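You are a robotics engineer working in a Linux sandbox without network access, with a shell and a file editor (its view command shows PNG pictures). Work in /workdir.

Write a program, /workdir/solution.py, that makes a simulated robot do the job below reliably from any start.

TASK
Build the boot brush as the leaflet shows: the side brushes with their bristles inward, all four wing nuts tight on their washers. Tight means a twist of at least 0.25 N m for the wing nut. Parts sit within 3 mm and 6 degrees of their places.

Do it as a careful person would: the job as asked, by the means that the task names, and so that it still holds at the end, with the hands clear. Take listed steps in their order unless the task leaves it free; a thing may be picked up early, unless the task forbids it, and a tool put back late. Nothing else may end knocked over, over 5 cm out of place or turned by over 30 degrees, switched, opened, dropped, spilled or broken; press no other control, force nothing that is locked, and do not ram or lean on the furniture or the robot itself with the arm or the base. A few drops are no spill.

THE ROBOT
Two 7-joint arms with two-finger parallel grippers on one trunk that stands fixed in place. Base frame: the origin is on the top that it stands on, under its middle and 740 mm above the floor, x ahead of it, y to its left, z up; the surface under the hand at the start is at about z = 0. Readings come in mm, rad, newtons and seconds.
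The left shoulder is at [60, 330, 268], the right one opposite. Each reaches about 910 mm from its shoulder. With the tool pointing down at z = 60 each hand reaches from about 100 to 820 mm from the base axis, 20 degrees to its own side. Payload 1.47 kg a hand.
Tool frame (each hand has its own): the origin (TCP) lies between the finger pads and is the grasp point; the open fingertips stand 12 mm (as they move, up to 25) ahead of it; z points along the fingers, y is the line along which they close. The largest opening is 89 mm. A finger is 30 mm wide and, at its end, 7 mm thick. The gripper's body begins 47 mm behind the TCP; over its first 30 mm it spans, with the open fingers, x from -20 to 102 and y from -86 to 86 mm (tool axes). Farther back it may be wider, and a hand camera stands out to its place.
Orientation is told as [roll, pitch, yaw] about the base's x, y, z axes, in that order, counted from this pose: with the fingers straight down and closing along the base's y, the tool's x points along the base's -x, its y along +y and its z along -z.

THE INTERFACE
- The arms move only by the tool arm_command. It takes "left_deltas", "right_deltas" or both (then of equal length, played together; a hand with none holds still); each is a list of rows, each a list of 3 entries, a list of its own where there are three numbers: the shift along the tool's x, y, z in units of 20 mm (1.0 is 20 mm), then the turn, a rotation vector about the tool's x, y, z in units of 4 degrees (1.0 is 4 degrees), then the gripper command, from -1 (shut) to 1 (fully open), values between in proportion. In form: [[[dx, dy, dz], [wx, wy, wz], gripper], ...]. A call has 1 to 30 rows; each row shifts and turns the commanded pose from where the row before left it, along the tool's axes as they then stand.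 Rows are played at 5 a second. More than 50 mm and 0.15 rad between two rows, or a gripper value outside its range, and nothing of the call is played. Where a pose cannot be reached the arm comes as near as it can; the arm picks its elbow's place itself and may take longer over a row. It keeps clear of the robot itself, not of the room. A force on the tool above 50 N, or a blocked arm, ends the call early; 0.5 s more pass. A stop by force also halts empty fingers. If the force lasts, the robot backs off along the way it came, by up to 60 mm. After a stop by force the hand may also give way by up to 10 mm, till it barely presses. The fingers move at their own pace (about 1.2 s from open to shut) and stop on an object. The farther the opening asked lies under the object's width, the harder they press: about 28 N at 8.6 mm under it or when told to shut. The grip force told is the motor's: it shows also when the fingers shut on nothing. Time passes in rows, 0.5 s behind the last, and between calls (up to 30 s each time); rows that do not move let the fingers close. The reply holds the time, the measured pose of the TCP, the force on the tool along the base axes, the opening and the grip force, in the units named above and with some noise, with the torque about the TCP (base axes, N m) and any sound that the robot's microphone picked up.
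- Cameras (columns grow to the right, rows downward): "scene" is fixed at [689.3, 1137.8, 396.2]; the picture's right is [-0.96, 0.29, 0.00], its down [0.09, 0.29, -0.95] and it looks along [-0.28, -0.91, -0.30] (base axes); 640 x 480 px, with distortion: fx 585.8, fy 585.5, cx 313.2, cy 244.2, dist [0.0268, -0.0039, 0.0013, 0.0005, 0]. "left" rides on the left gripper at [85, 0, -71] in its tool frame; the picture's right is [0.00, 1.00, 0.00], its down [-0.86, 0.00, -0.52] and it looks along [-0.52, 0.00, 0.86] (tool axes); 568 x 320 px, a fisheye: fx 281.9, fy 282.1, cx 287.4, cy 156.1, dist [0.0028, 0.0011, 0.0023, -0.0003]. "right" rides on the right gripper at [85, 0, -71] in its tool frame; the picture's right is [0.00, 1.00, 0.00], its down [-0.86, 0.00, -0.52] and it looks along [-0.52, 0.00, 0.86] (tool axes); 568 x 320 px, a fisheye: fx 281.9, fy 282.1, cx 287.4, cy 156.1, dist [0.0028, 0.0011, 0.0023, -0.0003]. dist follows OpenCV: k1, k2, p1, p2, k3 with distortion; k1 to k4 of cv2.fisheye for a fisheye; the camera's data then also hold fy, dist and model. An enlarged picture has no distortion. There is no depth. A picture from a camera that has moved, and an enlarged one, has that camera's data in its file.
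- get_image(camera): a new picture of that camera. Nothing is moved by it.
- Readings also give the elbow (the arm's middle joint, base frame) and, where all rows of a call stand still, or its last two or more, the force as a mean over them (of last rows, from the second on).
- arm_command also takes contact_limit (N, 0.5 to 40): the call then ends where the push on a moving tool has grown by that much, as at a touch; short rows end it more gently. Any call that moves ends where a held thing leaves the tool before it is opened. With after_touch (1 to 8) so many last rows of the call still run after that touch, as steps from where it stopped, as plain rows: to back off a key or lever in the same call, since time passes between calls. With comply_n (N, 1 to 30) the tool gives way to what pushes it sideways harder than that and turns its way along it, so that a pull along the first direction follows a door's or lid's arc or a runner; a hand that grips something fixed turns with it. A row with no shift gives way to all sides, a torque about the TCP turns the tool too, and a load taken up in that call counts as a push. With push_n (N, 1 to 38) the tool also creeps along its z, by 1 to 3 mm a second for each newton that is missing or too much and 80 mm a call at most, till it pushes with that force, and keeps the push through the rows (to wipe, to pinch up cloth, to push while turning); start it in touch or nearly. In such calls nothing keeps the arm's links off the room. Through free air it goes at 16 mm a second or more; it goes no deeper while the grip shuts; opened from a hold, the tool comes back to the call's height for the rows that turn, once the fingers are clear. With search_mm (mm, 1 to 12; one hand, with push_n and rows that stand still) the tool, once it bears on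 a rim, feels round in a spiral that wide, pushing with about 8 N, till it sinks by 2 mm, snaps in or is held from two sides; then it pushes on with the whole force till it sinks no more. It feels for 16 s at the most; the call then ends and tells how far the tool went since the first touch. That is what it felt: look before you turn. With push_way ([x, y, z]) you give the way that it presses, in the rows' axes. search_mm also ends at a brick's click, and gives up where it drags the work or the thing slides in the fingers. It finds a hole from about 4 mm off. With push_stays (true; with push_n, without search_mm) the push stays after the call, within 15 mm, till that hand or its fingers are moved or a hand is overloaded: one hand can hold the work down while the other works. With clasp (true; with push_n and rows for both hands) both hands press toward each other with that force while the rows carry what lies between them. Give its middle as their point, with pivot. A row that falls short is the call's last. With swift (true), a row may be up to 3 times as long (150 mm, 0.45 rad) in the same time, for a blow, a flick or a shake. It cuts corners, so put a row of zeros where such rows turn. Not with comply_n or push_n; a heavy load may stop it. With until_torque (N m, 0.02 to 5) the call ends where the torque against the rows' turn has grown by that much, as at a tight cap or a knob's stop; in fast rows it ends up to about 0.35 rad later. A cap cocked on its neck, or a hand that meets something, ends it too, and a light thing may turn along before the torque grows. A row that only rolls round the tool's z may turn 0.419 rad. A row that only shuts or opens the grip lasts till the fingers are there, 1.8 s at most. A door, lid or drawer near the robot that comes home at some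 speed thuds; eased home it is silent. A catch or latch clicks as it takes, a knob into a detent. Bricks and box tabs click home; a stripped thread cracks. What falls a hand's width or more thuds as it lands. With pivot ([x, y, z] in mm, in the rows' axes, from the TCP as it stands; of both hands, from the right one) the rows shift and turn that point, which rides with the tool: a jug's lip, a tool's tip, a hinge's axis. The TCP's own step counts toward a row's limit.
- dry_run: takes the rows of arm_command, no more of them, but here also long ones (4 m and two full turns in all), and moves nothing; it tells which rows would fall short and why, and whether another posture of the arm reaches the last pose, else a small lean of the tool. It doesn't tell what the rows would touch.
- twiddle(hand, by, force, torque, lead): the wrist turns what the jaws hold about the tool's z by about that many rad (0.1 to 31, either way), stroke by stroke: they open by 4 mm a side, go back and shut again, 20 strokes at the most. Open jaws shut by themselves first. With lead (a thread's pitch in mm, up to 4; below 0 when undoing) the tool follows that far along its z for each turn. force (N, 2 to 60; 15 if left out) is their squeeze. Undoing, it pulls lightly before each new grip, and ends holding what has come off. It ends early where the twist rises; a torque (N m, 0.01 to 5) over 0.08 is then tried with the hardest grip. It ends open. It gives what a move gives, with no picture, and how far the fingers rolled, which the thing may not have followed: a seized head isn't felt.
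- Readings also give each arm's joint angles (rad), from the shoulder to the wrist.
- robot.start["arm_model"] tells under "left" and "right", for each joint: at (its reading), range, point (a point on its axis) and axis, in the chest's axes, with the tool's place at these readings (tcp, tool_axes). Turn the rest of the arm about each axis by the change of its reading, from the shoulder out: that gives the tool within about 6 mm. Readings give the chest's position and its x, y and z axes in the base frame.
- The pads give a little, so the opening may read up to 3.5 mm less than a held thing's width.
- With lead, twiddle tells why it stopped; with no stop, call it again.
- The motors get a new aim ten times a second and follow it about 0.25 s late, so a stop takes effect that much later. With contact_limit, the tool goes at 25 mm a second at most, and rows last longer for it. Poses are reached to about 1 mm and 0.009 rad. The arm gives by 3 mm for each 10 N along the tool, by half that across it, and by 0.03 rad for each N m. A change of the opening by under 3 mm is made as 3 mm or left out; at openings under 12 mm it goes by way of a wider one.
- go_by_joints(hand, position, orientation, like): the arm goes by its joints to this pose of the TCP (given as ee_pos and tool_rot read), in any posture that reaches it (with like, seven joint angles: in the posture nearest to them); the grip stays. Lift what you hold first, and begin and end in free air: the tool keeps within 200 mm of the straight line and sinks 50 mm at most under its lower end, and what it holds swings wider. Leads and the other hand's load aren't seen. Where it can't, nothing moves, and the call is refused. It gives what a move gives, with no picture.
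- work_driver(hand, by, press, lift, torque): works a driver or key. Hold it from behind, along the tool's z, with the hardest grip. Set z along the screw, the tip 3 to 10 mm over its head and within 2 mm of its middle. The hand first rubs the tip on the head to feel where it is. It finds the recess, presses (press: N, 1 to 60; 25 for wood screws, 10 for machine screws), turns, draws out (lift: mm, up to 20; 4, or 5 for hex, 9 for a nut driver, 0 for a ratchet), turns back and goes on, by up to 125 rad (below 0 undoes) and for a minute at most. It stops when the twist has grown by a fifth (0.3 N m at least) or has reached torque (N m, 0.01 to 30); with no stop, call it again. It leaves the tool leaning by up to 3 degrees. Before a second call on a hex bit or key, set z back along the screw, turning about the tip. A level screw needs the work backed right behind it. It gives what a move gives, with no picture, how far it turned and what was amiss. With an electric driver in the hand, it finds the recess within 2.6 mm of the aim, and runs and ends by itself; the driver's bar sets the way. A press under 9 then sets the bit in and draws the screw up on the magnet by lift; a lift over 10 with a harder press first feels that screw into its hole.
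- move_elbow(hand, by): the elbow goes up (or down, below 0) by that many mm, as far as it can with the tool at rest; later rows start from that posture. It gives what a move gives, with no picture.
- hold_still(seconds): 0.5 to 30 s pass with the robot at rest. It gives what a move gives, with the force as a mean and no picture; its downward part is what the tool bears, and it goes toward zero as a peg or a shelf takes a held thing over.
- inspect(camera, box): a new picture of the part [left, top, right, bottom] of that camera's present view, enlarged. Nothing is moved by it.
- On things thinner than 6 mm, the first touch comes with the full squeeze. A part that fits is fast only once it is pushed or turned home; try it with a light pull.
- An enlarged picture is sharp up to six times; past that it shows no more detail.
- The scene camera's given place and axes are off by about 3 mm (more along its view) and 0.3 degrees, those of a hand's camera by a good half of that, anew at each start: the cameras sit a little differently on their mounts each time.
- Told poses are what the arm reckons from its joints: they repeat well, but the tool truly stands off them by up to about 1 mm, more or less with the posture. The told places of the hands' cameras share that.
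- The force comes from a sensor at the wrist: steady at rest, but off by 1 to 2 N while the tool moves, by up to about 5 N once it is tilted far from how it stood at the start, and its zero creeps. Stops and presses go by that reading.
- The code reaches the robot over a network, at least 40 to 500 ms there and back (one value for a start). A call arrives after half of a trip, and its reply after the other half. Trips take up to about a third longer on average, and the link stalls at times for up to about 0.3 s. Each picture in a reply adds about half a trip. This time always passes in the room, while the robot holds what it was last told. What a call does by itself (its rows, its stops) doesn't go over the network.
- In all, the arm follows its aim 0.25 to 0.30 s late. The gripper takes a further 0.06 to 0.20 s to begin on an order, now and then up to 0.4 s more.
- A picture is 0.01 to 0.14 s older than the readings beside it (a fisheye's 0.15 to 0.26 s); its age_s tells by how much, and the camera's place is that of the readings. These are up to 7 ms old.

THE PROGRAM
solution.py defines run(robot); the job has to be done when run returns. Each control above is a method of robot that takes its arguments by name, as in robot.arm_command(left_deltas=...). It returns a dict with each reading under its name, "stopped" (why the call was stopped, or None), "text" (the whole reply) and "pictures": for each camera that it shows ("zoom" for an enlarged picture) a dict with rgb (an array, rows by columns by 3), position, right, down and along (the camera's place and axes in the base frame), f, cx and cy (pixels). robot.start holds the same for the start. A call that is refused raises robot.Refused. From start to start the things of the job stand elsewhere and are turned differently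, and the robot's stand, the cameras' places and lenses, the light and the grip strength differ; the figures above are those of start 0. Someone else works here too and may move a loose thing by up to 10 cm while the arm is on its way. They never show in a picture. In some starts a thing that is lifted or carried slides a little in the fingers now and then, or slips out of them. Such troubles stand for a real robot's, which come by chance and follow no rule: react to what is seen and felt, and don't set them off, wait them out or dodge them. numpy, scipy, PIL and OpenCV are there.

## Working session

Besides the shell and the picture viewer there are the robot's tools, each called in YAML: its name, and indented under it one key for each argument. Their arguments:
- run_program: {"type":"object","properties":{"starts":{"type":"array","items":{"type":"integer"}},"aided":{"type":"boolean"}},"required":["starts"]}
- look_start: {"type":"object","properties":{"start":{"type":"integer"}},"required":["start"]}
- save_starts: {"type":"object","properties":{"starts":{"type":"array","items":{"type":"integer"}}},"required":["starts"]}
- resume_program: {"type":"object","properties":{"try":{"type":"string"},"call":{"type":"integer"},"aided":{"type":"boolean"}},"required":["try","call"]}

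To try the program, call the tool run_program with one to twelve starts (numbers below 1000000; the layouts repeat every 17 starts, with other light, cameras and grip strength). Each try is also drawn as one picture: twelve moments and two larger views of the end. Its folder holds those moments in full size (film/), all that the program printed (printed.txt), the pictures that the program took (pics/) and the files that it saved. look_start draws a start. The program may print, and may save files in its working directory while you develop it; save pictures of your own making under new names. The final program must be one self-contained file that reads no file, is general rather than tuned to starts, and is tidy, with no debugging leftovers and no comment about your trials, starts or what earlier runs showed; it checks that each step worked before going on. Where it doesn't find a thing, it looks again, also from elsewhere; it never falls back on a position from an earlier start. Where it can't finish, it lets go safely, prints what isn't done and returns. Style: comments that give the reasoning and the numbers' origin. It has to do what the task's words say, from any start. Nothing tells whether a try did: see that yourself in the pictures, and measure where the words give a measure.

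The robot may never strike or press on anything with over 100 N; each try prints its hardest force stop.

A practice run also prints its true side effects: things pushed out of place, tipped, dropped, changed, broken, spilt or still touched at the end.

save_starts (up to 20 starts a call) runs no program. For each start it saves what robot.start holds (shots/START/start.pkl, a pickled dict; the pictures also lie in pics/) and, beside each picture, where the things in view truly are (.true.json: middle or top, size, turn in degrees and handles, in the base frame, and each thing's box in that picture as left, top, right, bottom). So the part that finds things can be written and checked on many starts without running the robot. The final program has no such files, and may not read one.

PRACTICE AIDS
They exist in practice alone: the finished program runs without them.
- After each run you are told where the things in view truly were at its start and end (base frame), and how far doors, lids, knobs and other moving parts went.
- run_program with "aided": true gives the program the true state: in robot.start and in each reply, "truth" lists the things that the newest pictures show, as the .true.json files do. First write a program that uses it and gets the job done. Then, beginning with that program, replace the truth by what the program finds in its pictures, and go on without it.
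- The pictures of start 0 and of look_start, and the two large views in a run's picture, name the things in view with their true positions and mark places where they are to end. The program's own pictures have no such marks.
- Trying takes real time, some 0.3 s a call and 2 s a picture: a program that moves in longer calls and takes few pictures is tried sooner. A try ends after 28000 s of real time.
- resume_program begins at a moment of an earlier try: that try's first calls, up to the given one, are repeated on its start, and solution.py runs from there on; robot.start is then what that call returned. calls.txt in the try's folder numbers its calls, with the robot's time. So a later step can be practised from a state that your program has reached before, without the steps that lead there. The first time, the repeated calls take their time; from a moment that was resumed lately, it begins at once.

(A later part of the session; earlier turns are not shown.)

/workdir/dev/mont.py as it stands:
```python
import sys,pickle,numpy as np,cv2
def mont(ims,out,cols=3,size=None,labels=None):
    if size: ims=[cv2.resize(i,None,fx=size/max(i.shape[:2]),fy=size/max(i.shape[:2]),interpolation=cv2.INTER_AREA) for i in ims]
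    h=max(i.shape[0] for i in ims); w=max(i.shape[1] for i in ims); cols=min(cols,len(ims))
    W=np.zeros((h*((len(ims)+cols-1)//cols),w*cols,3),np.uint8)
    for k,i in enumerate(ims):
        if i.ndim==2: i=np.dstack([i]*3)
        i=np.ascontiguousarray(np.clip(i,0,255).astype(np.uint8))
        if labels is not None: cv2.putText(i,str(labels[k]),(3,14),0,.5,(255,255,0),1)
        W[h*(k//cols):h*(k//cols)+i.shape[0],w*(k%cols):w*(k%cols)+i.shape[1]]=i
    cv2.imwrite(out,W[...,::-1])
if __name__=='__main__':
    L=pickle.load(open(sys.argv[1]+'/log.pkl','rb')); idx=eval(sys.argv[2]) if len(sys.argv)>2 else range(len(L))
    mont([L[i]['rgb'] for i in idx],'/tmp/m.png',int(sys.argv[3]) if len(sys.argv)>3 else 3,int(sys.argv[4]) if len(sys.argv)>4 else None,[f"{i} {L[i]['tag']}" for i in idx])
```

```bash
cd /workdir; ls dev dev/src runs; wc -l dev/src/*; cat dev/src/p1_geometry.py
```

```text
dev:
data.py
dv.py
geo.py
hooks.py
lib0.py
lib1.py
mont.py
src

dev/src:
p1_geometry.py
p2_vision.py
p3_finding.py
p4_arm.py

runs:
002_start0
003_start0
004_start0
005_start0
006_start0
007_start0
008_start0
009_start0
010_start0
011_start0
012_start0
013_start0
014_start0
014_start1
015_start2
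015_start3
015_start4
015_start5
015_start6
015_start7
015_start8
015_start9
016_start10
016_start11
016_start12
016_start13
016_start14
016_start15
016_start16
017_start17
018_start17
  238 dev/src/p1_geometry.py
  242 dev/src/p2_vision.py
   87 dev/src/p3_finding.py
  180 dev/src/p4_arm.py
  747 total
"""Builds the boot brush in the leaflet's order with two arms.

Every part has a small solid model.  The hand cameras find the parts by colour
and fit those models to the edges in the pictures: on the table before a grasp,
in the fingers before a part is lowered, and on the base afterwards.

Lengths are in mm, forces in N, angles in degrees unless a name says otherwise.
A pose is a 4 x 4 matrix.
"""
import itertools
from functools import lru_cache

import cv2
import numpy as np
from scipy import ndimage
from scipy.spatial import ConvexHull
from scipy.spatial.transform import Rotation


class Setback(Exception):
    """A step did not work out as planned."""


# --------------------------------------------------------------------------
# Poses and solids
# --------------------------------------------------------------------------

def pose(shift=(0, 0, 0), turn=(0, 0, 0)):
    """The pose with this shift and this rotation vector."""
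    matrix = np.eye(4)
    matrix[:3, :3] = Rotation.from_rotvec(turn, degrees=True).as_matrix()
    matrix[:3, 3] = shift
    return matrix


def upright(x, y, z=0.0, yaw=0.0):
    return pose((x, y, z), (0, 0, yaw))


def inverse(matrix):
    return np.linalg.inv(matrix)


def carry(matrix, points):
    return np.asarray(points, float) @ matrix[:3, :3].T + matrix[:3, 3]


def rotation_of(matrix):
    return Rotation.from_matrix(matrix[:3, :3]).as_rotvec(degrees=True)


def heading(matrix):
    """The yaw of a pose, read from its y axis, which a tilt of the hand leaves level."""
    return np.degrees(np.arctan2(-matrix[0, 1], matrix[1, 1]))


def nudged(matrix, step):
    """The pose shifted and turned about its own origin by six numbers in its own axes."""
    return matrix @ pose(step[:3], step[3:])


def apart(a, b):
    """How far two poses differ: (distance, angle)."""
    return np.linalg.norm(a[:3, 3] - b[:3, 3]), np.linalg.norm(rotation_of(inverse(a) @ b))


def wrapped(angle, period=360.0):
    return (angle + period / 2) % period - period / 2


class Solid:
    """A convex body, given by its corners, with the colour class that it shows."""

    def __init__(self, corners, colour=None):
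        hull = ConvexHull(corners)
        self.corners = hull.points[hull.vertices]
        self.planes = np.unique(hull.equations.round(5), axis=0)
        self.colour = colour

    def gap(self, points):
        """Distance from each point to the body, never overrated; negative inside."""
        return (points @ self.planes[:, :3].T + self.planes[:, 3]).max(1)

    def crossing(self, eye, points, swell=0.0):
        """Where each ray enters the body (0 at the eye, 1 at the point); inf if it misses."""
        height = self.planes[:, :3] @ eye + self.planes[:, 3] - swell
        rate = (points - eye) @ self.planes[:, :3].T
        when = -height / np.where(np.abs(rate) < 1e-9, 1e-9, rate)
        enter = np.where(rate <= -1e-9, when, -np.inf).max(1)
        leave = np.where(rate > -1e-9, when, np.inf).min(1)
        return np.where((enter < leave) & (leave > 0), enter, np.inf)

    def outline(self, eye):
        """The corners on the silhouette as seen from eye, clockwise in a picture."""
        ahead = self.corners.mean(0) - eye
        right = np.cross(ahead, np.eye(3)[np.argmin(np.abs(ahead))])
        down = np.cross(ahead, right)
        rays = self.corners - eye
        flat = np.c_[rays @ right / np.linalg.norm(right), rays @ down / np.linalg.norm(down)]
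        return self.corners[ConvexHull(flat / (rays @ ahead)[:, None]).vertices]


def box(xs, ys, zs, colour=None, bevel=0.0):
    corners = np.array(list(itertools.product(xs, ys, zs)), float)
    inward = np.sign(corners.mean(0) - corners) * bevel
    return Solid(np.vstack([corners + inward * (1 - axis) for axis in np.eye(3)]), colour)


def circle(x, y, z, radius, sides=32):
    angle = np.arange(sides) * 2 * np.pi / sides
    return np.c_[x + radius * np.cos(angle), y + radius * np.sin(angle), np.full(sides, float(z))]


def rectangle(xs, ys, z):
    return np.array([(xs[0], ys[0], z), (xs[1], ys[0], z), (xs[1], ys[1], z), (xs[0], ys[1], z)], float)


def cylinder(x, y, zs, radius, colour=None, bevel=0.0):
    levels = [(zs[0], radius - bevel), (zs[0] + bevel, radius), (zs[1] - bevel, radius), (zs[1], radius - bevel)]
    return Solid(np.vstack([circle(x, y, z, r) for z, r in levels]), colour)


def along_loop(corners, spacing):
    """Evenly spaced points on a closed polygon, with the way it runs at each."""
    sides = np.roll(corners, -1, 0) - corners
    lengths = np.linalg.norm(sides, axis=1)
    ends = np.cumsum(lengths)
    count = int(np.clip(ends[-1] / spacing, 16, 160))
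    at = (np.arange(count) + 0.5) * ends[-1] / count
    side = np.searchsorted(ends, at)
    ways = sides[side] / lengths[side, None]
    return corners[side] + ways * (at - ends[side] + lengths[side])[:, None], ways


# --------------------------------------------------------------------------
# The parts.  Sizes were measured in hand-camera pictures.  A part's origin is
# the middle of its underside, x runs along it and z up.
# --------------------------------------------------------------------------

class Kind:
    """What all parts of one sort share.

    solids: the bodies, whose silhouettes are fitted (all but the ragged bristles).
    rims: closed curves that show as edges inside the silhouette.
    symmetry: the turn about z after which it looks the same; 0 if it is round.
    """

    def __init__(self, name, solids, rims, symmetry):
        self.name, self.solids, self.rims, self.symmetry = name, solids, rims, symmetry
        self.corners = np.vstack([solid.corners for solid in solids])
        self.height = self.corners[:, 2].max()
        self.radius = np.linalg.norm(self.corners[:, :2], axis=1).max()


class Thing:
    """One part, or the hand's own fingers, at a pose."""

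    def __init__(self, kind, where):
        self.kind, self.pose = kind, where

    @property
    def middle(self):
        return carry(self.pose, (0, 0, self.kind.height / 2))

    def gap(self, points):
        local = carry(inverse(self.pose), points)
        return np.min([solid.gap(local) for solid in self.kind.solids], axis=0)


PLATE_TOP, PIN_TOP, STUD_TOP = 22.0, 34.0, 131.3
SOLE_AT, SCRAPER_AT, PIN_ACROSS = 36.0, 100.0, 54.0      # pins: along and across the plate
STUD_ALONG, STUD_ACROSS = 95.0, 92.0
PINS = [(s * u, t * PIN_ACROSS) for u in (SOLE_AT, SCRAPER_AT) for s in (-1, 1) for t in (-1, 1)]
STUDS = [(s * STUD_ALONG, t * STUD_ACROSS) for s in (-1, 1) for t in (-1, 1)]

WING = ((7, 2), (15, 6), (19.7, 12), (19.7, 21), (19, 21.9), (14, 21.9), (7, 10))      # outline as (x, z)

BASE = Kind("base",
            [box((-135, 135), (-110, 110), (8, PLATE_TOP), "grey", 1.3)]
            + [cylinder(x, y, (PLATE_TOP, PIN_TOP), 3.9, "steel", 0.9) for x, y in PINS]
            + [cylinder(x, y, (PLATE_TOP, STUD_TOP), 3.9, "steel", 0.9) for x, y in STUDS],
            [], 180)
SOLE = Kind("sole brush",
            [box((-65, 65), (-27, 27), (0, 16), "wood", 0.6), box((-46, 46), (-24, 24), (16, 43), "bristle")],
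            [circle(s * PIN_ACROSS, 0, 16, 4.5) for s in (-1, 1)], 180)
SCRAPER = Kind("scraper",
               [box((-65, 65), (-13, 13), (0, 6), "steel", 0.5), box((-45, 45), (-3, 3), (6, 40), "steel", 0.7)],
               [circle(s * PIN_ACROSS, 0, 6, 4.5) for s in (-1, 1)], 180)
SPACER = Kind("spacer", [cylinder(0, 0, (0, 36), 10, "green", 0.7)], [circle(0, 0, 35, 4.5)], 0)
SIDE = Kind("side brush",                                # its bristles point along +y
            [box((-110, 110), (-13, 13), (0, 50), "wood", 0.6), box((-77, 77), (13, 42), (6, 44), "bristle")],
            [circle(s * STUD_ALONG, 0, 50, 4.5) for s in (-1, 1)], 360)
WASHER = Kind("washer", [cylinder(0, 0, (0, 8), 12, "steel", 0.7)], [circle(0, 0, 7, 4.5)], 0)
NUT = Kind("wing nut",
           [cylinder(0, 0, (0, 12), 9, "brass", 0.7)]
           + [Solid([(s * x, y, z) for x, z in WING for y in (-2.4, 2.4)], "brass") for s in (-1, 1)],
           [circle(0, 0, 11.3, 4.4)], 180)


# --------------------------------------------------------------------------
# The hand, in its tool frame
# --------------------------------------------------------------------------

FULL_OPENING = 88.8
CAMERA_AT = np.array([85.0, 0.0, -71.0])
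CAMERA_LOOKS = np.array([-0.516, 0.0, 0.857])
LOOK_DOWN = 31.0                                         # the tilt at which the camera looks straight down


def fingertip(opening):
    """How far the fingertips stand ahead of the TCP: they swing on 52 mm links."""
    return np.sqrt(52.0 ** 2 - (opening / 2 - 9.7) ** 2) - 26.7


@lru_cache(maxsize=None)
def hand_shape(opening):
    """The fingers, their links, the gripper's body and the camera at a (whole) opening."""
    half, tip = opening / 2, fingertip(opening)
    body = [(s * x, t * 52, z) for x, z in ((22, -46), (38, -110), (38, -190)) for s in (-1, 1) for t in (-1, 1)]
    camera = [(x, y, z) for x, z in ((71, -80), (94, -64), (107, -88), (84, -102)) for y in (-14, 14)]
    solids = [Solid(body), Solid(camera), box((-57, -30), (-16, 16), (-122, -84))]
    for s in (-1, 1):
        link = ((half - 2, tip - 38), (half + 17, tip - 36), (half + 47, tip - 74), (half + 40, tip - 88), (half / 2, tip - 66))
        solids += [box((-15, 15), (s * half, s * (half + 7)), (tip - 38, tip)),
                   box((-9, 9), (s * half, s * (half + 14)), (tip - 38, tip - 10)),
                   Solid([(x, s * y, z) for y, z in link for x in (-15, 15)])]
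    return Kind("hand", solids, [], 360)


def hand_pose(position, yaw, tilt=0.0):
    """The tool pointing down, turned by yaw and with its fingers tilted toward its camera's side."""
    return pose(position, (0, 0, yaw)) @ np.diag([-1.0, 1, -1, 1]) @ pose(turn=(0, tilt, 0))


def tilt_of(tool):
    return np.degrees(np.arcsin(tool[2, 0]))
```

```bash
cd /workdir; cat dev/src/p2_vision.py
```

```text
# --------------------------------------------------------------------------
# Pictures
# --------------------------------------------------------------------------

def log_colour(rgb):
    """Per pixel: redness, blueness (both against green) and lightness, as logarithms.

    A colour cast or another exposure only adds a constant to these.
    """
    log = np.log(rgb.astype(np.float32) + 8)             # the 8 calms the grain in dark pixels
    return np.dstack([log[..., 0] - log[..., 1], log[..., 2] - log[..., 1], log[..., 1]])


def table_colour(rgb):
    """The table's colour in a picture from high up, where it is the bluest large area."""
    colour = log_colour(cv2.GaussianBlur(rgb, (0, 0), 1)).reshape(-1, 3)
    colour = colour[colour[:, 2] > np.percentile(colour[:, 2], 30)]
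    blue = colour[:, 1] - colour[:, 0]
    return np.median(colour[blue > np.percentile(blue, 70)], axis=0)


def ramp(value, zero, one):
    return np.clip((value - zero) / (one - zero), 0, 1)


class View:
    """An enlarged (so undistorted) picture with the camera's pose and the hand in front of it."""

    def __init__(self, picture, hand, table, mount):
        self.f, self.centre = picture["f"], np.array([picture["cx"], picture["cy"]])
        self.told = np.eye(4)
        self.told[:3] = np.column_stack([picture[key] for key in ("right", "down", "along", "position")])
        self.camera = nudged(self.told, mount)
        self.hand = hand
        self.colour = log_colour(cv2.GaussianBlur(picture["rgb"].astype(np.float32), (0, 0), 0.7)) - np.float32(table)
        self.size = np.array(self.colour.shape[1::-1])
        self.classes = self.classify()

    def classify(self):
        """How much each pixel looks like each material, from 0 to 1.

        Against the table, (redness, blueness) is about (0.15, -0.11) for anything grey,
        (0.4, -0.55) for wood, (0.35, -1.1) for brass, (0.75, -0.6) for the dark bristles
        and (-0.5, -0.65) for the spacers.  Each ramp lies between two of these.
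        """
        red, blue, light = np.moveaxis(self.colour, 2, 0)
        warm = red - blue
        green = ramp(-red - blue, 0.3, 0.8) * ramp(red, 0.05, -0.15)
        table = ramp(warm, 0.17, 0.05) * ramp(red + blue, -0.4, -0.2) * ramp(light, -1.7, -1.3)
        light -= np.median(light[table > 0.5]) if (table > 0.5).mean() > 0.05 else 0
        brown = ramp(warm, 0.4, 0.8) * ramp(red, 0.05, 0.2)
        bristle = brown * ramp(red + 0.25 * blue, 0.35, 0.48) * ramp(light, -0.6, -1.0)
        grey = ramp(warm, 0.06, 0.18) * ramp(warm, 0.62, 0.42) * (1 - green) * ramp(light, -1.6, -1.2)
        return {"table": table, "green": green, "bristle": bristle, "grey": grey,
                "wood": brown * (1 - bristle) * ramp(light, -1.9, -1.4),
                "brass": brown * (1 - bristle) * ramp(light, -2.1, -1.6)}

    def pixels(self, seen):
        """The pixels of points given in the camera's frame."""
        return self.centre + self.f * seen[..., :2] / np.maximum(seen[..., 2:], 1.0)

    def project(self, points):
        return self.pixels(carry(inverse(self.camera), points))

    def onto(self, pixels, z):
        """The points at height z that these pixels show."""
        flat = (np.atleast_2d(pixels) - self.centre) / self.f
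        rays = np.c_[flat, np.ones(len(flat))] @ self.camera[:3, :3].T
        return self.camera[:3, 3] + rays * (z - self.camera[2, 3]) / rays[:, 2:]

    def inside(self, pixels, border=3):
        return ((pixels >= border) & (pixels < self.size - border)).all(-1)

    def hidden(self, points, things, swell):
        """Which points lie behind the hand or behind one of the things, taken a little larger."""
        hidden = np.zeros(len(points), bool)
        for thing in [self.hand, *things]:
            back = inverse(thing.pose)
            eye, local = carry(back, self.camera[:3, 3]), carry(back, points)
            for solid in thing.kind.solids:
                if solid.gap(eye[None])[0] > swell:       # not the camera's own housing
                    hidden |= solid.crossing(eye, local, swell) < 1
        return hidden

    def covered(self, things, colours=None):
        """The mask of the things' silhouettes (of their solids with these colours only, if given)."""
        mask = np.zeros(self.size[::-1], np.uint8)
        for thing in things:
            to_camera = inverse(self.camera) @ thing.pose
            for solid in thing.kind.solids:
                seen = carry(to_camera, solid.corners)
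                seen = seen[seen[:, 2] > 15]
                if len(seen) > 2 and (colours is None or solid.colour in colours):
                    cv2.fillConvexPoly(mask, cv2.convexHull(self.pixels(seen).round().astype(np.int32)), 1)
        return mask > 0


def sample(image, pixels):
    at = pixels.astype(np.float32)
    return cv2.remap(image, at[..., 0], at[..., 1], cv2.INTER_LINEAR, borderMode=cv2.BORDER_REPLICATE)


# --------------------------------------------------------------------------
# Fitting a model to the edges in pictures
# --------------------------------------------------------------------------

def model_edges(thing, view, others):
    """Points on the thing's edges that the view should show.

    Returns the points and the edges' directions in the thing's frame, and the colour class inside each.
    """
    kind = thing.kind
    eye = carry(inverse(thing.pose), view.camera[:3, 3])
    spacing = 3 * np.linalg.norm(eye) / view.f
    loops = [(solid.outline(eye), solid) for solid in kind.solids if solid.colour != "bristle"]
    found = []
    for corners, owner in loops + [(rim, None) for rim in kind.rims]:
        points, ways = along_loop(corners, spacing)
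        keep = np.ones(len(points), bool)
        for solid in kind.solids:
            if owner is None:                             # a rim lies on the surface of its solid
                keep &= solid.crossing(eye, points, 1.0 if solid.colour == "bristle" else -1.2) > 1
            elif solid is not owner:                      # no edge shows between like colours
                entry = solid.crossing(eye, points, 0.3)
                keep &= entry > (1e9 if solid.colour == owner.colour else 1)
        found.append((points[keep], ways[keep], np.full(keep.sum(), owner.colour if owner else "rim", object)))
    points, ways, colours = (np.concatenate(column) for column in zip(*found))
    world = carry(thing.pose, points)
    keep = view.inside(view.project(world)) & ~view.hidden(world, others, 0.8)
    return points[keep], ways[keep], colours[keep]


def edge_strength(view, pixels, normals, colours, offsets):
    """How much the picture looks like the wanted edge (0 to 1) at these offsets along each normal.

    Coloured parts must end there in their own colour, which shadows cannot fake.  Steel
    mirrors its surroundings, so for it, and for the rims of holes, any step counts.
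    """
    half = np.maximum(np.diff(offsets[:, :2]), 1.0)[..., None] * normals[:, None]
    at = pixels[:, None] + offsets[..., None] * normals[:, None]
    aside = normals[:, None, ::-1] * (1, -1)

    def step(image, rows):
        return sum(sample(image, (at - half + side * aside)[rows]) - sample(image, (at + half + side * aside)[rows])
                   for side in (-1, 0, 1)) / 3

    contrast = np.linalg.norm(step(view.colour, slice(None)) * (1.5, 1.5, 1), axis=2)
    strength = contrast / (contrast + 0.12)
    for colour in set(colours) & set(view.classes):
        rows = colours == colour
        strength[rows] = np.sqrt(strength[rows] * np.clip(step(view.classes[colour], rows), 0, 1))
    return strength


def solve_edges(gather, spread, reach):
    """Finds the parameters with which most model edges lie on picture edges.

    gather(x) lists, per view, the view, the visible model edges and a function that gives the
    pose of the model in the camera for any parameters.  spread is how far each parameter is
    expected from 0; reach (mm) how far from the model the first round looks for edges.
    Returns the parameters and the share of the model's edges that was found.
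    """
    random = np.random.default_rng(0)
    spread = np.asarray(spread, float)
    x, share, taps = np.zeros(len(spread)), 0.0, 41
    reaches = [reach * 0.6 ** k for k in range(12) if reach * 0.6 ** k > 1.5] + [1.5] * 3
    for reach in reaches:
        rates, strengths, steps = [], [], []
        for view, (points, ways, colours), placed in gather(x):
            if not len(points):
                continue
            seen = carry(placed(x), points)
            pixels = view.pixels(seen)
            runs = view.pixels(carry(placed(x), points + 0.1 * ways)) - pixels
            normals = runs[:, ::-1] * (1, -1) / (np.linalg.norm(runs, axis=1)[:, None] + 1e-9)
            step = np.maximum(reach * view.f / seen[:, 2], 4.0) * 2 / (taps - 1)     # pixels per tap
            moves = [view.pixels(carry(placed(x + 0.01 * change), points)) - pixels for change in np.diag(spread)]
            rates.append(np.einsum("kij,ij->ik", moves, normals) * 100 / step[:, None])
            strengths.append(edge_strength(view, pixels, normals, colours, step[:, None] * (np.arange(taps) - taps // 2)))
            steps.append(step)
        if sum(map(len, steps)) < 12:
            return x, 0.0
        rate, strength, step = np.vstack(rates), np.vstack(strengths), np.concatenate(steps)
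        rows, tap = np.arange(len(step)), np.arange(taps) - taps // 2
        move = np.zeros(len(x))                           # in units of the spread
        if reach > 1.5:
            # Try many poses at once, so that a strong wrong edge nearby does not capture the fit.
            width = np.minimum(1, 0.35 * (taps // 2) / (np.sqrt((rate ** 2).mean(0)) + 1e-9))
            soft = ndimage.gaussian_filter1d(strength, 1.0, axis=1, mode="constant")
            for shrink in (1, 0.4, 0.15):
                trials = np.vstack([move, move + random.normal(size=(600, len(x))) * width * shrink])
                index = np.clip((trials @ rate.T).round().astype(int) + taps // 2, 0, taps - 1)
                score = soft[rows, index].mean(1) - 0.002 * ((trials + x / spread) ** 2).sum(1)
                move = trials[np.argmax(score)]
        else:
            # Least squares on the nearest edge of each point; points without one lose their weight.
            peaks = strength ** 4
            blur = np.maximum(1.5 / step, 3.0)
            for _ in range(4):
                weight = peaks * np.exp(-0.5 * ((tap - (rate @ move)[:, None]) / blur[:, None]) ** 2)
                target = (weight * tap).sum(1) / (weight.sum(1) + 1e-9)
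                best = weight.max(1)
                trust = best / (best + 0.02) / (1 + ((target - rate @ move) / blur * 2) ** 2) / blur ** 2
                move = np.linalg.solve(rate.T * trust @ rate + np.eye(len(x)), rate.T @ (trust * target) - x / spread)
            share = float((best > 0.015).mean())
        x = x + move * spread
    return x, share


def fit(thing, views, others, spread, reach):
    """The thing as the views show it, and the share of its edges found.

    spread: how far it may be off along and about its own x, y, z.
    """
    def gather(x):
        moved = Thing(thing.kind, nudged(thing.pose, x))
        return [(view, model_edges(moved, view, others),
                 lambda y, view=view: inverse(view.camera) @ nudged(thing.pose, y)) for view in views]

    x, share = solve_edges(gather, np.maximum(spread, 1e-3), reach)
    return Thing(thing.kind, nudged(thing.pose, x)), share


def calibrate(base, views, others):
    """Finds how the camera truly sits on the hand, from views of the base from several sides.

    The mount is off by a few mm and a few tenths of a degree; the base lies flat on the table.
    """
    def base_at(x):
        return base.pose @ upright(x[6], x[7], 0, x[8])

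    def gather(x):
        for view in views:
            view.camera = nudged(view.told, x[:6])
        return [(view, model_edges(Thing(BASE, base_at(x)), view, others),
                 lambda y, view=view: inverse(nudged(view.told, y[:6])) @ base_at(y)) for view in views]

    x, share = solve_edges(gather, [2.5, 2.5, 4, 0.3, 0.3, 0.3, 3, 3, 0.7], 8)
    gather(x)
    return x[:6], Thing(BASE, base_at(x)), share
```

```bash
cd /workdir; cat dev/src/p3_finding.py; cat dev/src/p4_arm.py
```

```text
# --------------------------------------------------------------------------
# Finding things
# --------------------------------------------------------------------------

SHOWS = {"grey": ("grey",), "steel": ("grey",), "wood": ("wood", "bristle"), "bristle": ("wood", "bristle"),
         "green": ("green",), "brass": ("brass",)}


def grown(mask, pixels):
    return cv2.dilate(mask.astype(np.uint8), cv2.getStructuringElement(cv2.MORPH_ELLIPSE, (2 * pixels + 1,) * 2)) > 0


def in_sight(thing, view, others):
    """The share of the thing's corners that the view could show."""
    corners = carry(thing.pose, thing.kind.solids[0].corners)
    return float((view.inside(view.project(corners)) & ~view.hidden(corners, others, 0)).mean())


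def look_alike(thing, view, others):
    """How much of the thing's silhouette has its colours, and how much table lies around it."""
    known = grown(view.covered([view.hand, *others]), 1)
    whole = view.covered([thing])
    colours = {name for solid in thing.kind.solids for name in SHOWS[solid.colour]}
    own = sum(view.classes[name] for name in colours)[whole & ~known]
    around = view.classes["table"][grown(whole, 7) & ~grown(whole, 3) & ~known]
    return (float(own.mean()) if own.size else 0.0), (float(around.mean()) if around.size else 1.0)


def on_table(guess, views, others, reach):
    """Fits a thing that stands on the table near the guess; None if the views do not bear it out."""
    slack = reach / 2
    turn = np.degrees(slack / guess.kind.radius) if guess.kind.symmetry else 0
    thing, share = fit(guess, views, others, (slack, slack, 0, 0, 0, turn), reach)
    own, around = look_alike(thing, views[0], others)
    thing.score = share * own
    return thing if share > 0.7 and own > 0.55 and around > 0.4 else None


def blobs(view, mask, z, least):
    """The patches of a mask, laid on the plane at height z: middle, yaw of the long side, length, width."""
    count, labels = cv2.connectedComponents(mask.astype(np.uint8))
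    for label in np.flatnonzero(np.bincount(labels.ravel())[1:] > 20) + 1:
        points = view.onto(np.argwhere(labels == label)[:, ::-1], z)[:, :2]
        middle, (a, b), angle = cv2.minAreaRect(points.astype(np.float32))
        if max(a, b) >= least:
            yield np.array(middle), angle + (0 if a > b else 90), max(a, b), min(a, b)


def guesses(view, kind, free):
    """Rough poses for things of this kind, from the patches of its colour among the free pixels."""
    def patches(name, z, least, closing=0, opening=1):
        mask = (view.classes[name] > 0.5) & free
        mask = ~grown(~grown(mask, closing), closing + opening)
        return blobs(view, grown(mask, opening), z, least)

    if kind is BASE:
        return [upright(*at, 0, yaw) for at, yaw, length, width in patches("grey", 20, 240, 1, 9)
                if length < 300 and 190 < width < 250]
    if kind is SOLE:
        return [upright(*at, 0, yaw) for at, yaw, length, _ in patches("bristle", 32, 60, 4, 3) if length < 125]
    if kind is SIDE:
        return [upright(*at, 0, yaw + flip) @ upright(0, -27) for at, yaw, _, _ in patches("bristle", 28, 115, 4, 3)
                for flip in (0, 180)]
    if kind is SCRAPER:                                  # its blade's top may widen the patch to either side
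        return [upright(*at, 0, yaw) @ upright(0, side * max(width - 26, 0) / 2)
                for at, yaw, length, width in patches("grey", 5, 100, 2, 2) if length < 175 and width < 75 for side in (-1, 1)]
    if kind is NUT:
        return [upright(*at, 0, yaw + turn) for at, yaw, length, _ in patches("brass", 11, 20, 1, 0) if length < 55
                for turn in (0, -25, 25)]
    name, z = ("green", 18) if kind is SPACER else ("grey", 5)
    return [upright(*at) for at, _, length, _ in patches(name, z, 15, 1, 1) if length < 60]


def find(view, kinds, known):
    """The things of these kinds that stand on the table in the view and are not yet known."""
    found = []
    for kind in kinds:
        others = [*known, *found]
        free = ~grown(view.covered([view.hand, *others]), 2)
        reach = {BASE: 20, SIDE: 16, SOLE: 14, SCRAPER: 12}.get(kind, 6)
        fits = [on_table(Thing(kind, guess), [view], others, reach) for guess in guesses(view, kind, free)]
        for thing in sorted(filter(None, fits), key=lambda thing: -thing.score):
            if in_sight(thing, view, []) > 0.45 and all(other.gap(thing.middle[None])[0] > 3 for other in [*known, *found]):
                found.append(thing)
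    return found


# --------------------------------------------------------------------------
# The arms
# --------------------------------------------------------------------------

TRAVEL_Z = 245.0        # of the TCP: the bottom of a carried side brush clears the wing nuts by 60 mm
ROW_SHIFT, ROW_TURN = 40.0, 7.5                          # per row, a little under what a row may do
WRIST_STOP = 25.0       # the last joint ends where the camera faces the shoulder; keep this far from there


def steps_to(start, goal, stride=ROW_SHIFT, twist=ROW_TURN):
    """The poses of a straight move, one per row."""
    distance, angle = apart(start, goal)
    count = int(max(1, np.ceil(distance / stride), np.ceil(angle / twist)))
    turn = rotation_of(inverse(start) @ goal)
    path = []
    for share in np.arange(1, count + 1) / count:
        step = start @ pose(turn=turn * share)
        step[:3, 3] = start[:3, 3] + (goal[:3, 3] - start[:3, 3]) * share
        path.append(step)
    return path


def raised(tool, by):
    return upright(0, 0, by) @ tool


def at_height(tool, z):
    return raised(tool, z - tool[2, 3])


class Arm:
    """One arm.  Rows are steps from the commanded pose, so that pose is kept here as the aim."""

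    def __init__(self, robot, side):
        self.robot, self.side = robot, side
        self.shoulder = np.add(robot.start["arm_model"][side]["point"][0], robot.start["chest position"])
        self.read(robot.start)
        self.aim, self.asked = self.tool, self.opening
        self.table = None                                 # the table's colour in this hand's camera
        self.mount = np.zeros(6)                          # how the camera sits off its told place

    def read(self, reply):
        def reading(name):
            return np.array(reply[f"{self.side}_{name}"], float)

        self.tool = pose(reading("ee_pos"), Rotation.from_euler("xyz", reading("tool_rot")).as_rotvec(degrees=True))
        self.tool = self.tool @ np.diag([-1.0, 1, -1, 1])
        self.opening, self.force, self.torque = float(reading("opening")), reading("wrist_force"), reading("torque")

    # -- what the arm can do

    def bearing(self, position):
        return np.degrees(np.arctan2(*(np.asarray(position)[1::-1] - self.shoulder[1::-1])))

    def wind(self, tool):
        """How far the wrist is wound from its stop, 0 to 360."""
        return (heading(tool) - self.bearing(tool[:3, 3])) % 360

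    def stretch(self, tool):
        """The distance from the shoulder to the wrist, which is 649 with the elbow straight.

        The wrist lies 247 behind the TCP and 76 beside the tool's axis.
        """
        shoulder = carry(inverse(tool), self.shoulder) + (0, 0, 247)
        return np.hypot(np.hypot(shoulder[0], shoulder[1]) - 76, shoulder[2])

    def suits(self, tool):
        return WRIST_STOP <= self.wind(tool) <= 360 - WRIST_STOP and self.stretch(tool) < 635

    def swing(self, start, goal):
        """The poses of a move in which the wrist turns the way round that avoids its stop."""
        shift = goal[:3, 3] - start[:3, 3]
        turn = self.wind(goal) - self.wind(start) + wrapped(self.bearing(goal[:3, 3]) - self.bearing(start[:3, 3]))
        leans = [rotation_of(upright(0, 0, 0, -heading(end)) @ end @ np.diag([-1.0, 1, -1, 1])) for end in (start, goal)]
        angle = np.hypot(turn, np.linalg.norm(leans[1] - leans[0]))
        count = int(max(1, np.ceil(np.linalg.norm(shift) / ROW_SHIFT), np.ceil(angle / ROW_TURN)))
        return [pose(start[:3, 3] + shift * share, (0, 0, heading(start) + turn * share))
                @ pose(turn=leans[0] + (leans[1] - leans[0]) * share) @ np.diag([-1.0, 1, -1, 1])
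                for share in np.arange(1, count + 1) / count]

    def route(self, start, goal):
        """Up to the travel height, across, and straight down."""
        top = max(TRAVEL_Z, goal[2, 3])
        leave = at_height(start, max(top, start[2, 3]))
        arrive = at_height(goal, top)
        legs = [steps_to(start, leave), self.swing(leave, arrive), steps_to(arrive, goal)]
        return [step for leg, ends in zip(legs, ((start, leave), (leave, arrive), (arrive, goal)))
                if max(apart(*ends)) > 0.01 for step in leg] or [goal]

    def rows(self, path):
        moves = [inverse(a) @ b for a, b in zip([self.aim, *path], path)]
        grip = float(np.clip(2 * self.asked / FULL_OPENING - 1, -1, 1))
        return [[(move[:3, 3] / 20).tolist(), (rotation_of(move) / 4).tolist(), grip] for move in moves]

    def can_follow(self, path):
        """Asks the robot, which also knows its own body, whether it could follow the path."""
        picks = np.unique(np.linspace(0, len(path) - 1, 30).round().astype(int))
        reply = self.robot.dry_run(**{f"{self.side}_deltas": self.rows([path[i] for i in picks])})
        return "fall short" not in reply["text"]

    # -- moving

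    def play(self, path, **options):
        """Plays the poses as rows; returns why the robot stopped early, or None."""
        for first in range(0, len(path), 30):
            part = path[first:first + 30]
            reply = self.robot.arm_command(**{f"{self.side}_deltas": self.rows(part)}, **options)
            self.read(reply)
            self.aim = part[-1]
            distance, angle = apart(self.aim, self.tool)
            strayed = distance > 5 or angle > 3
            if reply["stopped"] or strayed or "push_n" in options:
                self.aim = self.tool                      # the robot goes on from where it came to
            if reply["stopped"] or (strayed and not options):
                return reply["stopped"] or "the arm fell short"
        return None

    def follow(self, path):
        """A move through free air, with a row at rest to let the arm arrive."""
        stopped = self.play(path + path[-1:])
        if stopped:
            raise Setback(f"the {self.side} arm stopped: {stopped}")

    def go(self, goal):
        self.follow(self.route(self.aim, goal))

    def shift(self, goal, stride=ROW_SHIFT):
        self.follow(steps_to(self.aim, goal, stride))

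    def rise(self, z=TRAVEL_Z):
        if self.aim[2, 3] < z - 1:
            self.shift(at_height(self.aim, z))

    def settle(self, goal):
        """Goes to a pose nearby and trims the aim until the readings agree with it."""
        self.shift(goal)
        for _ in range(3):
            distance, angle = apart(goal, self.tool)
            if distance < 0.5 and angle < 0.15:
                break
            self.shift(self.aim @ inverse(self.tool) @ goal)

    def grip(self, opening):
        self.asked = float(np.clip(opening, 0, FULL_OPENING))
        return self.play([self.aim])

    def rest(self, seconds=0.6):
        """Stands still, after which the force and torque are steady means."""
        self.read(self.robot.hold_still(seconds=seconds))

    # -- looking

    def hand(self):
        return Thing(hand_shape(int(np.clip(round(self.opening), 0, 89))), self.tool)

    def viewpoint(self, target, distance, wind, tilt):
        """The hand's pose from which the camera looks at the target from that far."""
        tool = hand_pose(target, 0)
        for _ in range(4):
            tool = hand_pose((0, 0, 0), self.bearing(tool[:3, 3]) + wind, tilt)
            tool[:3, 3] = target - carry(tool, CAMERA_AT + distance * CAMERA_LOOKS)
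        return tool

    def look(self, points=None):
        """A picture of the largest square in view, or one enlarged on these points."""
        middle, half = np.array([287.0, 160.0]), 160.0
        if points is not None:
            seen = (carry(inverse(self.tool), points) - CAMERA_AT) @ np.c_[(0, 1, 0), np.cross(CAMERA_LOOKS, (0, 1, 0)), CAMERA_LOOKS]
            off_axis = np.linalg.norm(seen[:, :2], axis=1, keepdims=True) + 1e-9
            fisheye = (287, 156) + 282 * np.arctan2(off_axis, seen[:, 2:]) * seen[:, :2] / off_axis
            low, high = fisheye.min(0), fisheye.max(0)
            half = float(np.clip((high - low).max() / 2 + 12, 47, 160))       # 47: six times enlarged
            middle = np.clip((low + high) / 2, (half + 60, half), (508 - half, 320 - half))
        reply = self.robot.inspect(camera=self.side, box=[*map(float, middle - half), *map(float, middle + half)])
        picture = reply["pictures"]["zoom"]
        if self.table is None:
            self.table = table_colour(picture["rgb"])
        return View(picture, self.hand(), self.table, self.mount)
```

```bash
cd /workdir; cat dev/hooks.py dev/dv.py dev/data.py; cat /tmp/e.py
```

```text
# ---- dev hooks
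import pickle as _pk
np.set_printoptions(precision=2,suppress=True,linewidth=170)
LOG=[]; TAG=['']
_View_init=View.__init__
def _vi(self,picture,hand,table,mount):
    _View_init(self,picture,hand,table,mount); self.n=len(LOG)
    LOG.append(dict(picture={k:picture[k] for k in('rgb','f','cx','cy','right','down','along','position')},tool=hand.pose,opening=hand.kind.solids[3].corners[:,1].max()*-2,table=table,mount=np.array(mount),tag=TAG[0]))
View.__init__=_vi
def dump(): _pk.dump(LOG,open('log.pkl','wb'))
import sys,glob; sys.path.insert(0,'/workdir/dev')
exec(''.join(open(f).read() for f in sorted(glob.glob('/workdir/dev/src/p*.py'))))
from data import *
from mont import mont
np.set_printoptions(precision=2,suppress=True,linewidth=170)
def mkview(p,table,mount=np.zeros(6)):
    h=p['hand']; st=p['state']; T=np.eye(4); T[:3,:3]=Rotation.from_euler('xyz',st[h+'_tool_rot']).as_matrix()@np.diag([-1,1,-1]); T[:3,3]=st[h+'_ee_pos']
    v=View(p,Thing(hand_shape(max(0,round(st[h+'_opening']))),T),table,mount); v.rgb=p['rgb']; return v
KN={'boot brush base':BASE,'sole brush':SOLE,'mud scraper':SCRAPER,'side brush':SIDE,'green spacer':SPACER,'thick washer':WASHER,'wing nut':NUT}
def true_things(T):
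    out=[]
    for t in T:
        k=KN[t['name']]; P=upright(*t['centre'][:2],t['foot_top_z'][0],t['yaw']+(90 if k in(SOLE,SCRAPER) else 0))
        if k is SIDE: P=P@upright(0,-14.5)
        out.append(Thing(k,P))
    return out
def draw(v,things,others=(),scale=1,hand=False):
    im=cv2.resize(v.rgb,None,fx=scale,fy=scale,interpolation=cv2.INTER_CUBIC).copy()
    for t in things:
        P,_,c=model_edges(t,v,[o for o in others if o is not t])
        for q in v.project(carry(t.pose,P)): cv2.circle(im,tuple(((q+.5)*scale-.5).round().astype(int)),0 if scale<2 else 1,(255,0,255),-1)
    if hand:
        m=cv2.resize(v.covered([v.hand]).astype(np.uint8),None,fx=scale,fy=scale); cv2.drawContours(im,cv2.findContours(m,cv2.RETR_LIST,cv2.CHAIN_APPROX_NONE)[0],-1,(0,255,0),1)
    return im
def lv(e,mount=None):
    v=View(e['picture'],Thing(hand_shape(int(round(e['opening']))),e['tool']),e['table'],e['mount'] if mount is None else mount); v.rgb=e['picture']['rgb']; v.tag=e['tag']; return v
def loadlog(r): return pickle.load(open(f'/workdir/runs/{r}/log.pkl','rb'))
import pickle,glob,numpy as np
def survey(s):
    d=glob.glob(f'/workdir/runs/01[456]_start{s}')[0]
    L=pickle.load(open(d+'/log.pkl','rb'))
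    return L
def truth(s): return survey(s)[0]['truth']
def run(robot):
    L,R=Arm(robot,'left'),Arm(robot,'right')
    T=robot.get_image(camera='scene')['truth']; c=np.array([*T[0]['centre'][:2],22.])
    for a in(L,R): a.rise(350)
    R.go(hand_pose((300,-300,350),190))
    for d,w,t in((430,180,31),(360,90,31),(325,40,0),(360,270,31),(325,200,0)):
        TAG[0]='c'; L.go(L.viewpoint(c,d,w,t)); L.look()
    for name,d,r in(('wing nut',200,22),('thick washer',200,14),('mud scraper',240,70),('sole brush',250,70),('side brush',300,110),('green spacer',260,20)):
        t=[t for t in T if t['name']==name][name=='green spacer']; X=np.array(t['centre'],float); TAG[0]=name
        for w,tilt in((30,0),(75,31),(120,0),(165,0),(210,31),(255,0),(300,0),(330,15)):
            g=L.viewpoint(X,d,w,tilt)
            ok=L.suits(g); ok2=L.can_follow(L.route(L.aim,g))
            if ok!=ok2: print(name,w,ok,ok2,L.stretch(g))
            if ok and ok2: L.go(g); L.look(circle(*X,r))
    TAG[0]='base'
    for w,tilt in((30,0),(120,-10),(210,10),(300,0)):
        L.go(L.viewpoint(c,320,w,tilt)); L.look()
        for du,dv in STUDS: L.look(circle(c[0]+(du-dv)*.7071,c[1]+(du+dv)*.7071,80,50))
    dump()
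    rng=np.random.default_rng(0)
    for k in range(6):
        g=hand_pose((400+rng.uniform(-90,90),230+rng.uniform(-90,90),200),rng.uniform(60,280)); L.go(g)
        for i in range(4):
            e=inverse(g)@L.tool; print(k,i,e[:3,3],rotation_of(e)); L.shift(L.aim@inverse(L.tool)@g)
    L.go(hand_pose((380,560,350),215))
    R.go(hand_pose((200,50,TRAVEL_Z),250))
    for p in((97,17),(74,48),(55,90),(25,166),(137,219),(102,20)):
        s=''
        for tilt in(0,-15):
            for yaw in range(0,360,30):
                g=hand_pose((*p,26),yaw,tilt); s+='.' if not R.suits(g) else 'Y' if R.can_follow(R.route(R.aim,g)) else 'n'
            s+=' '
        print(p,s)
    print(robot.dry_run(right_deltas=[[[0,0,0],[0,0,0],1]])['text'])
```

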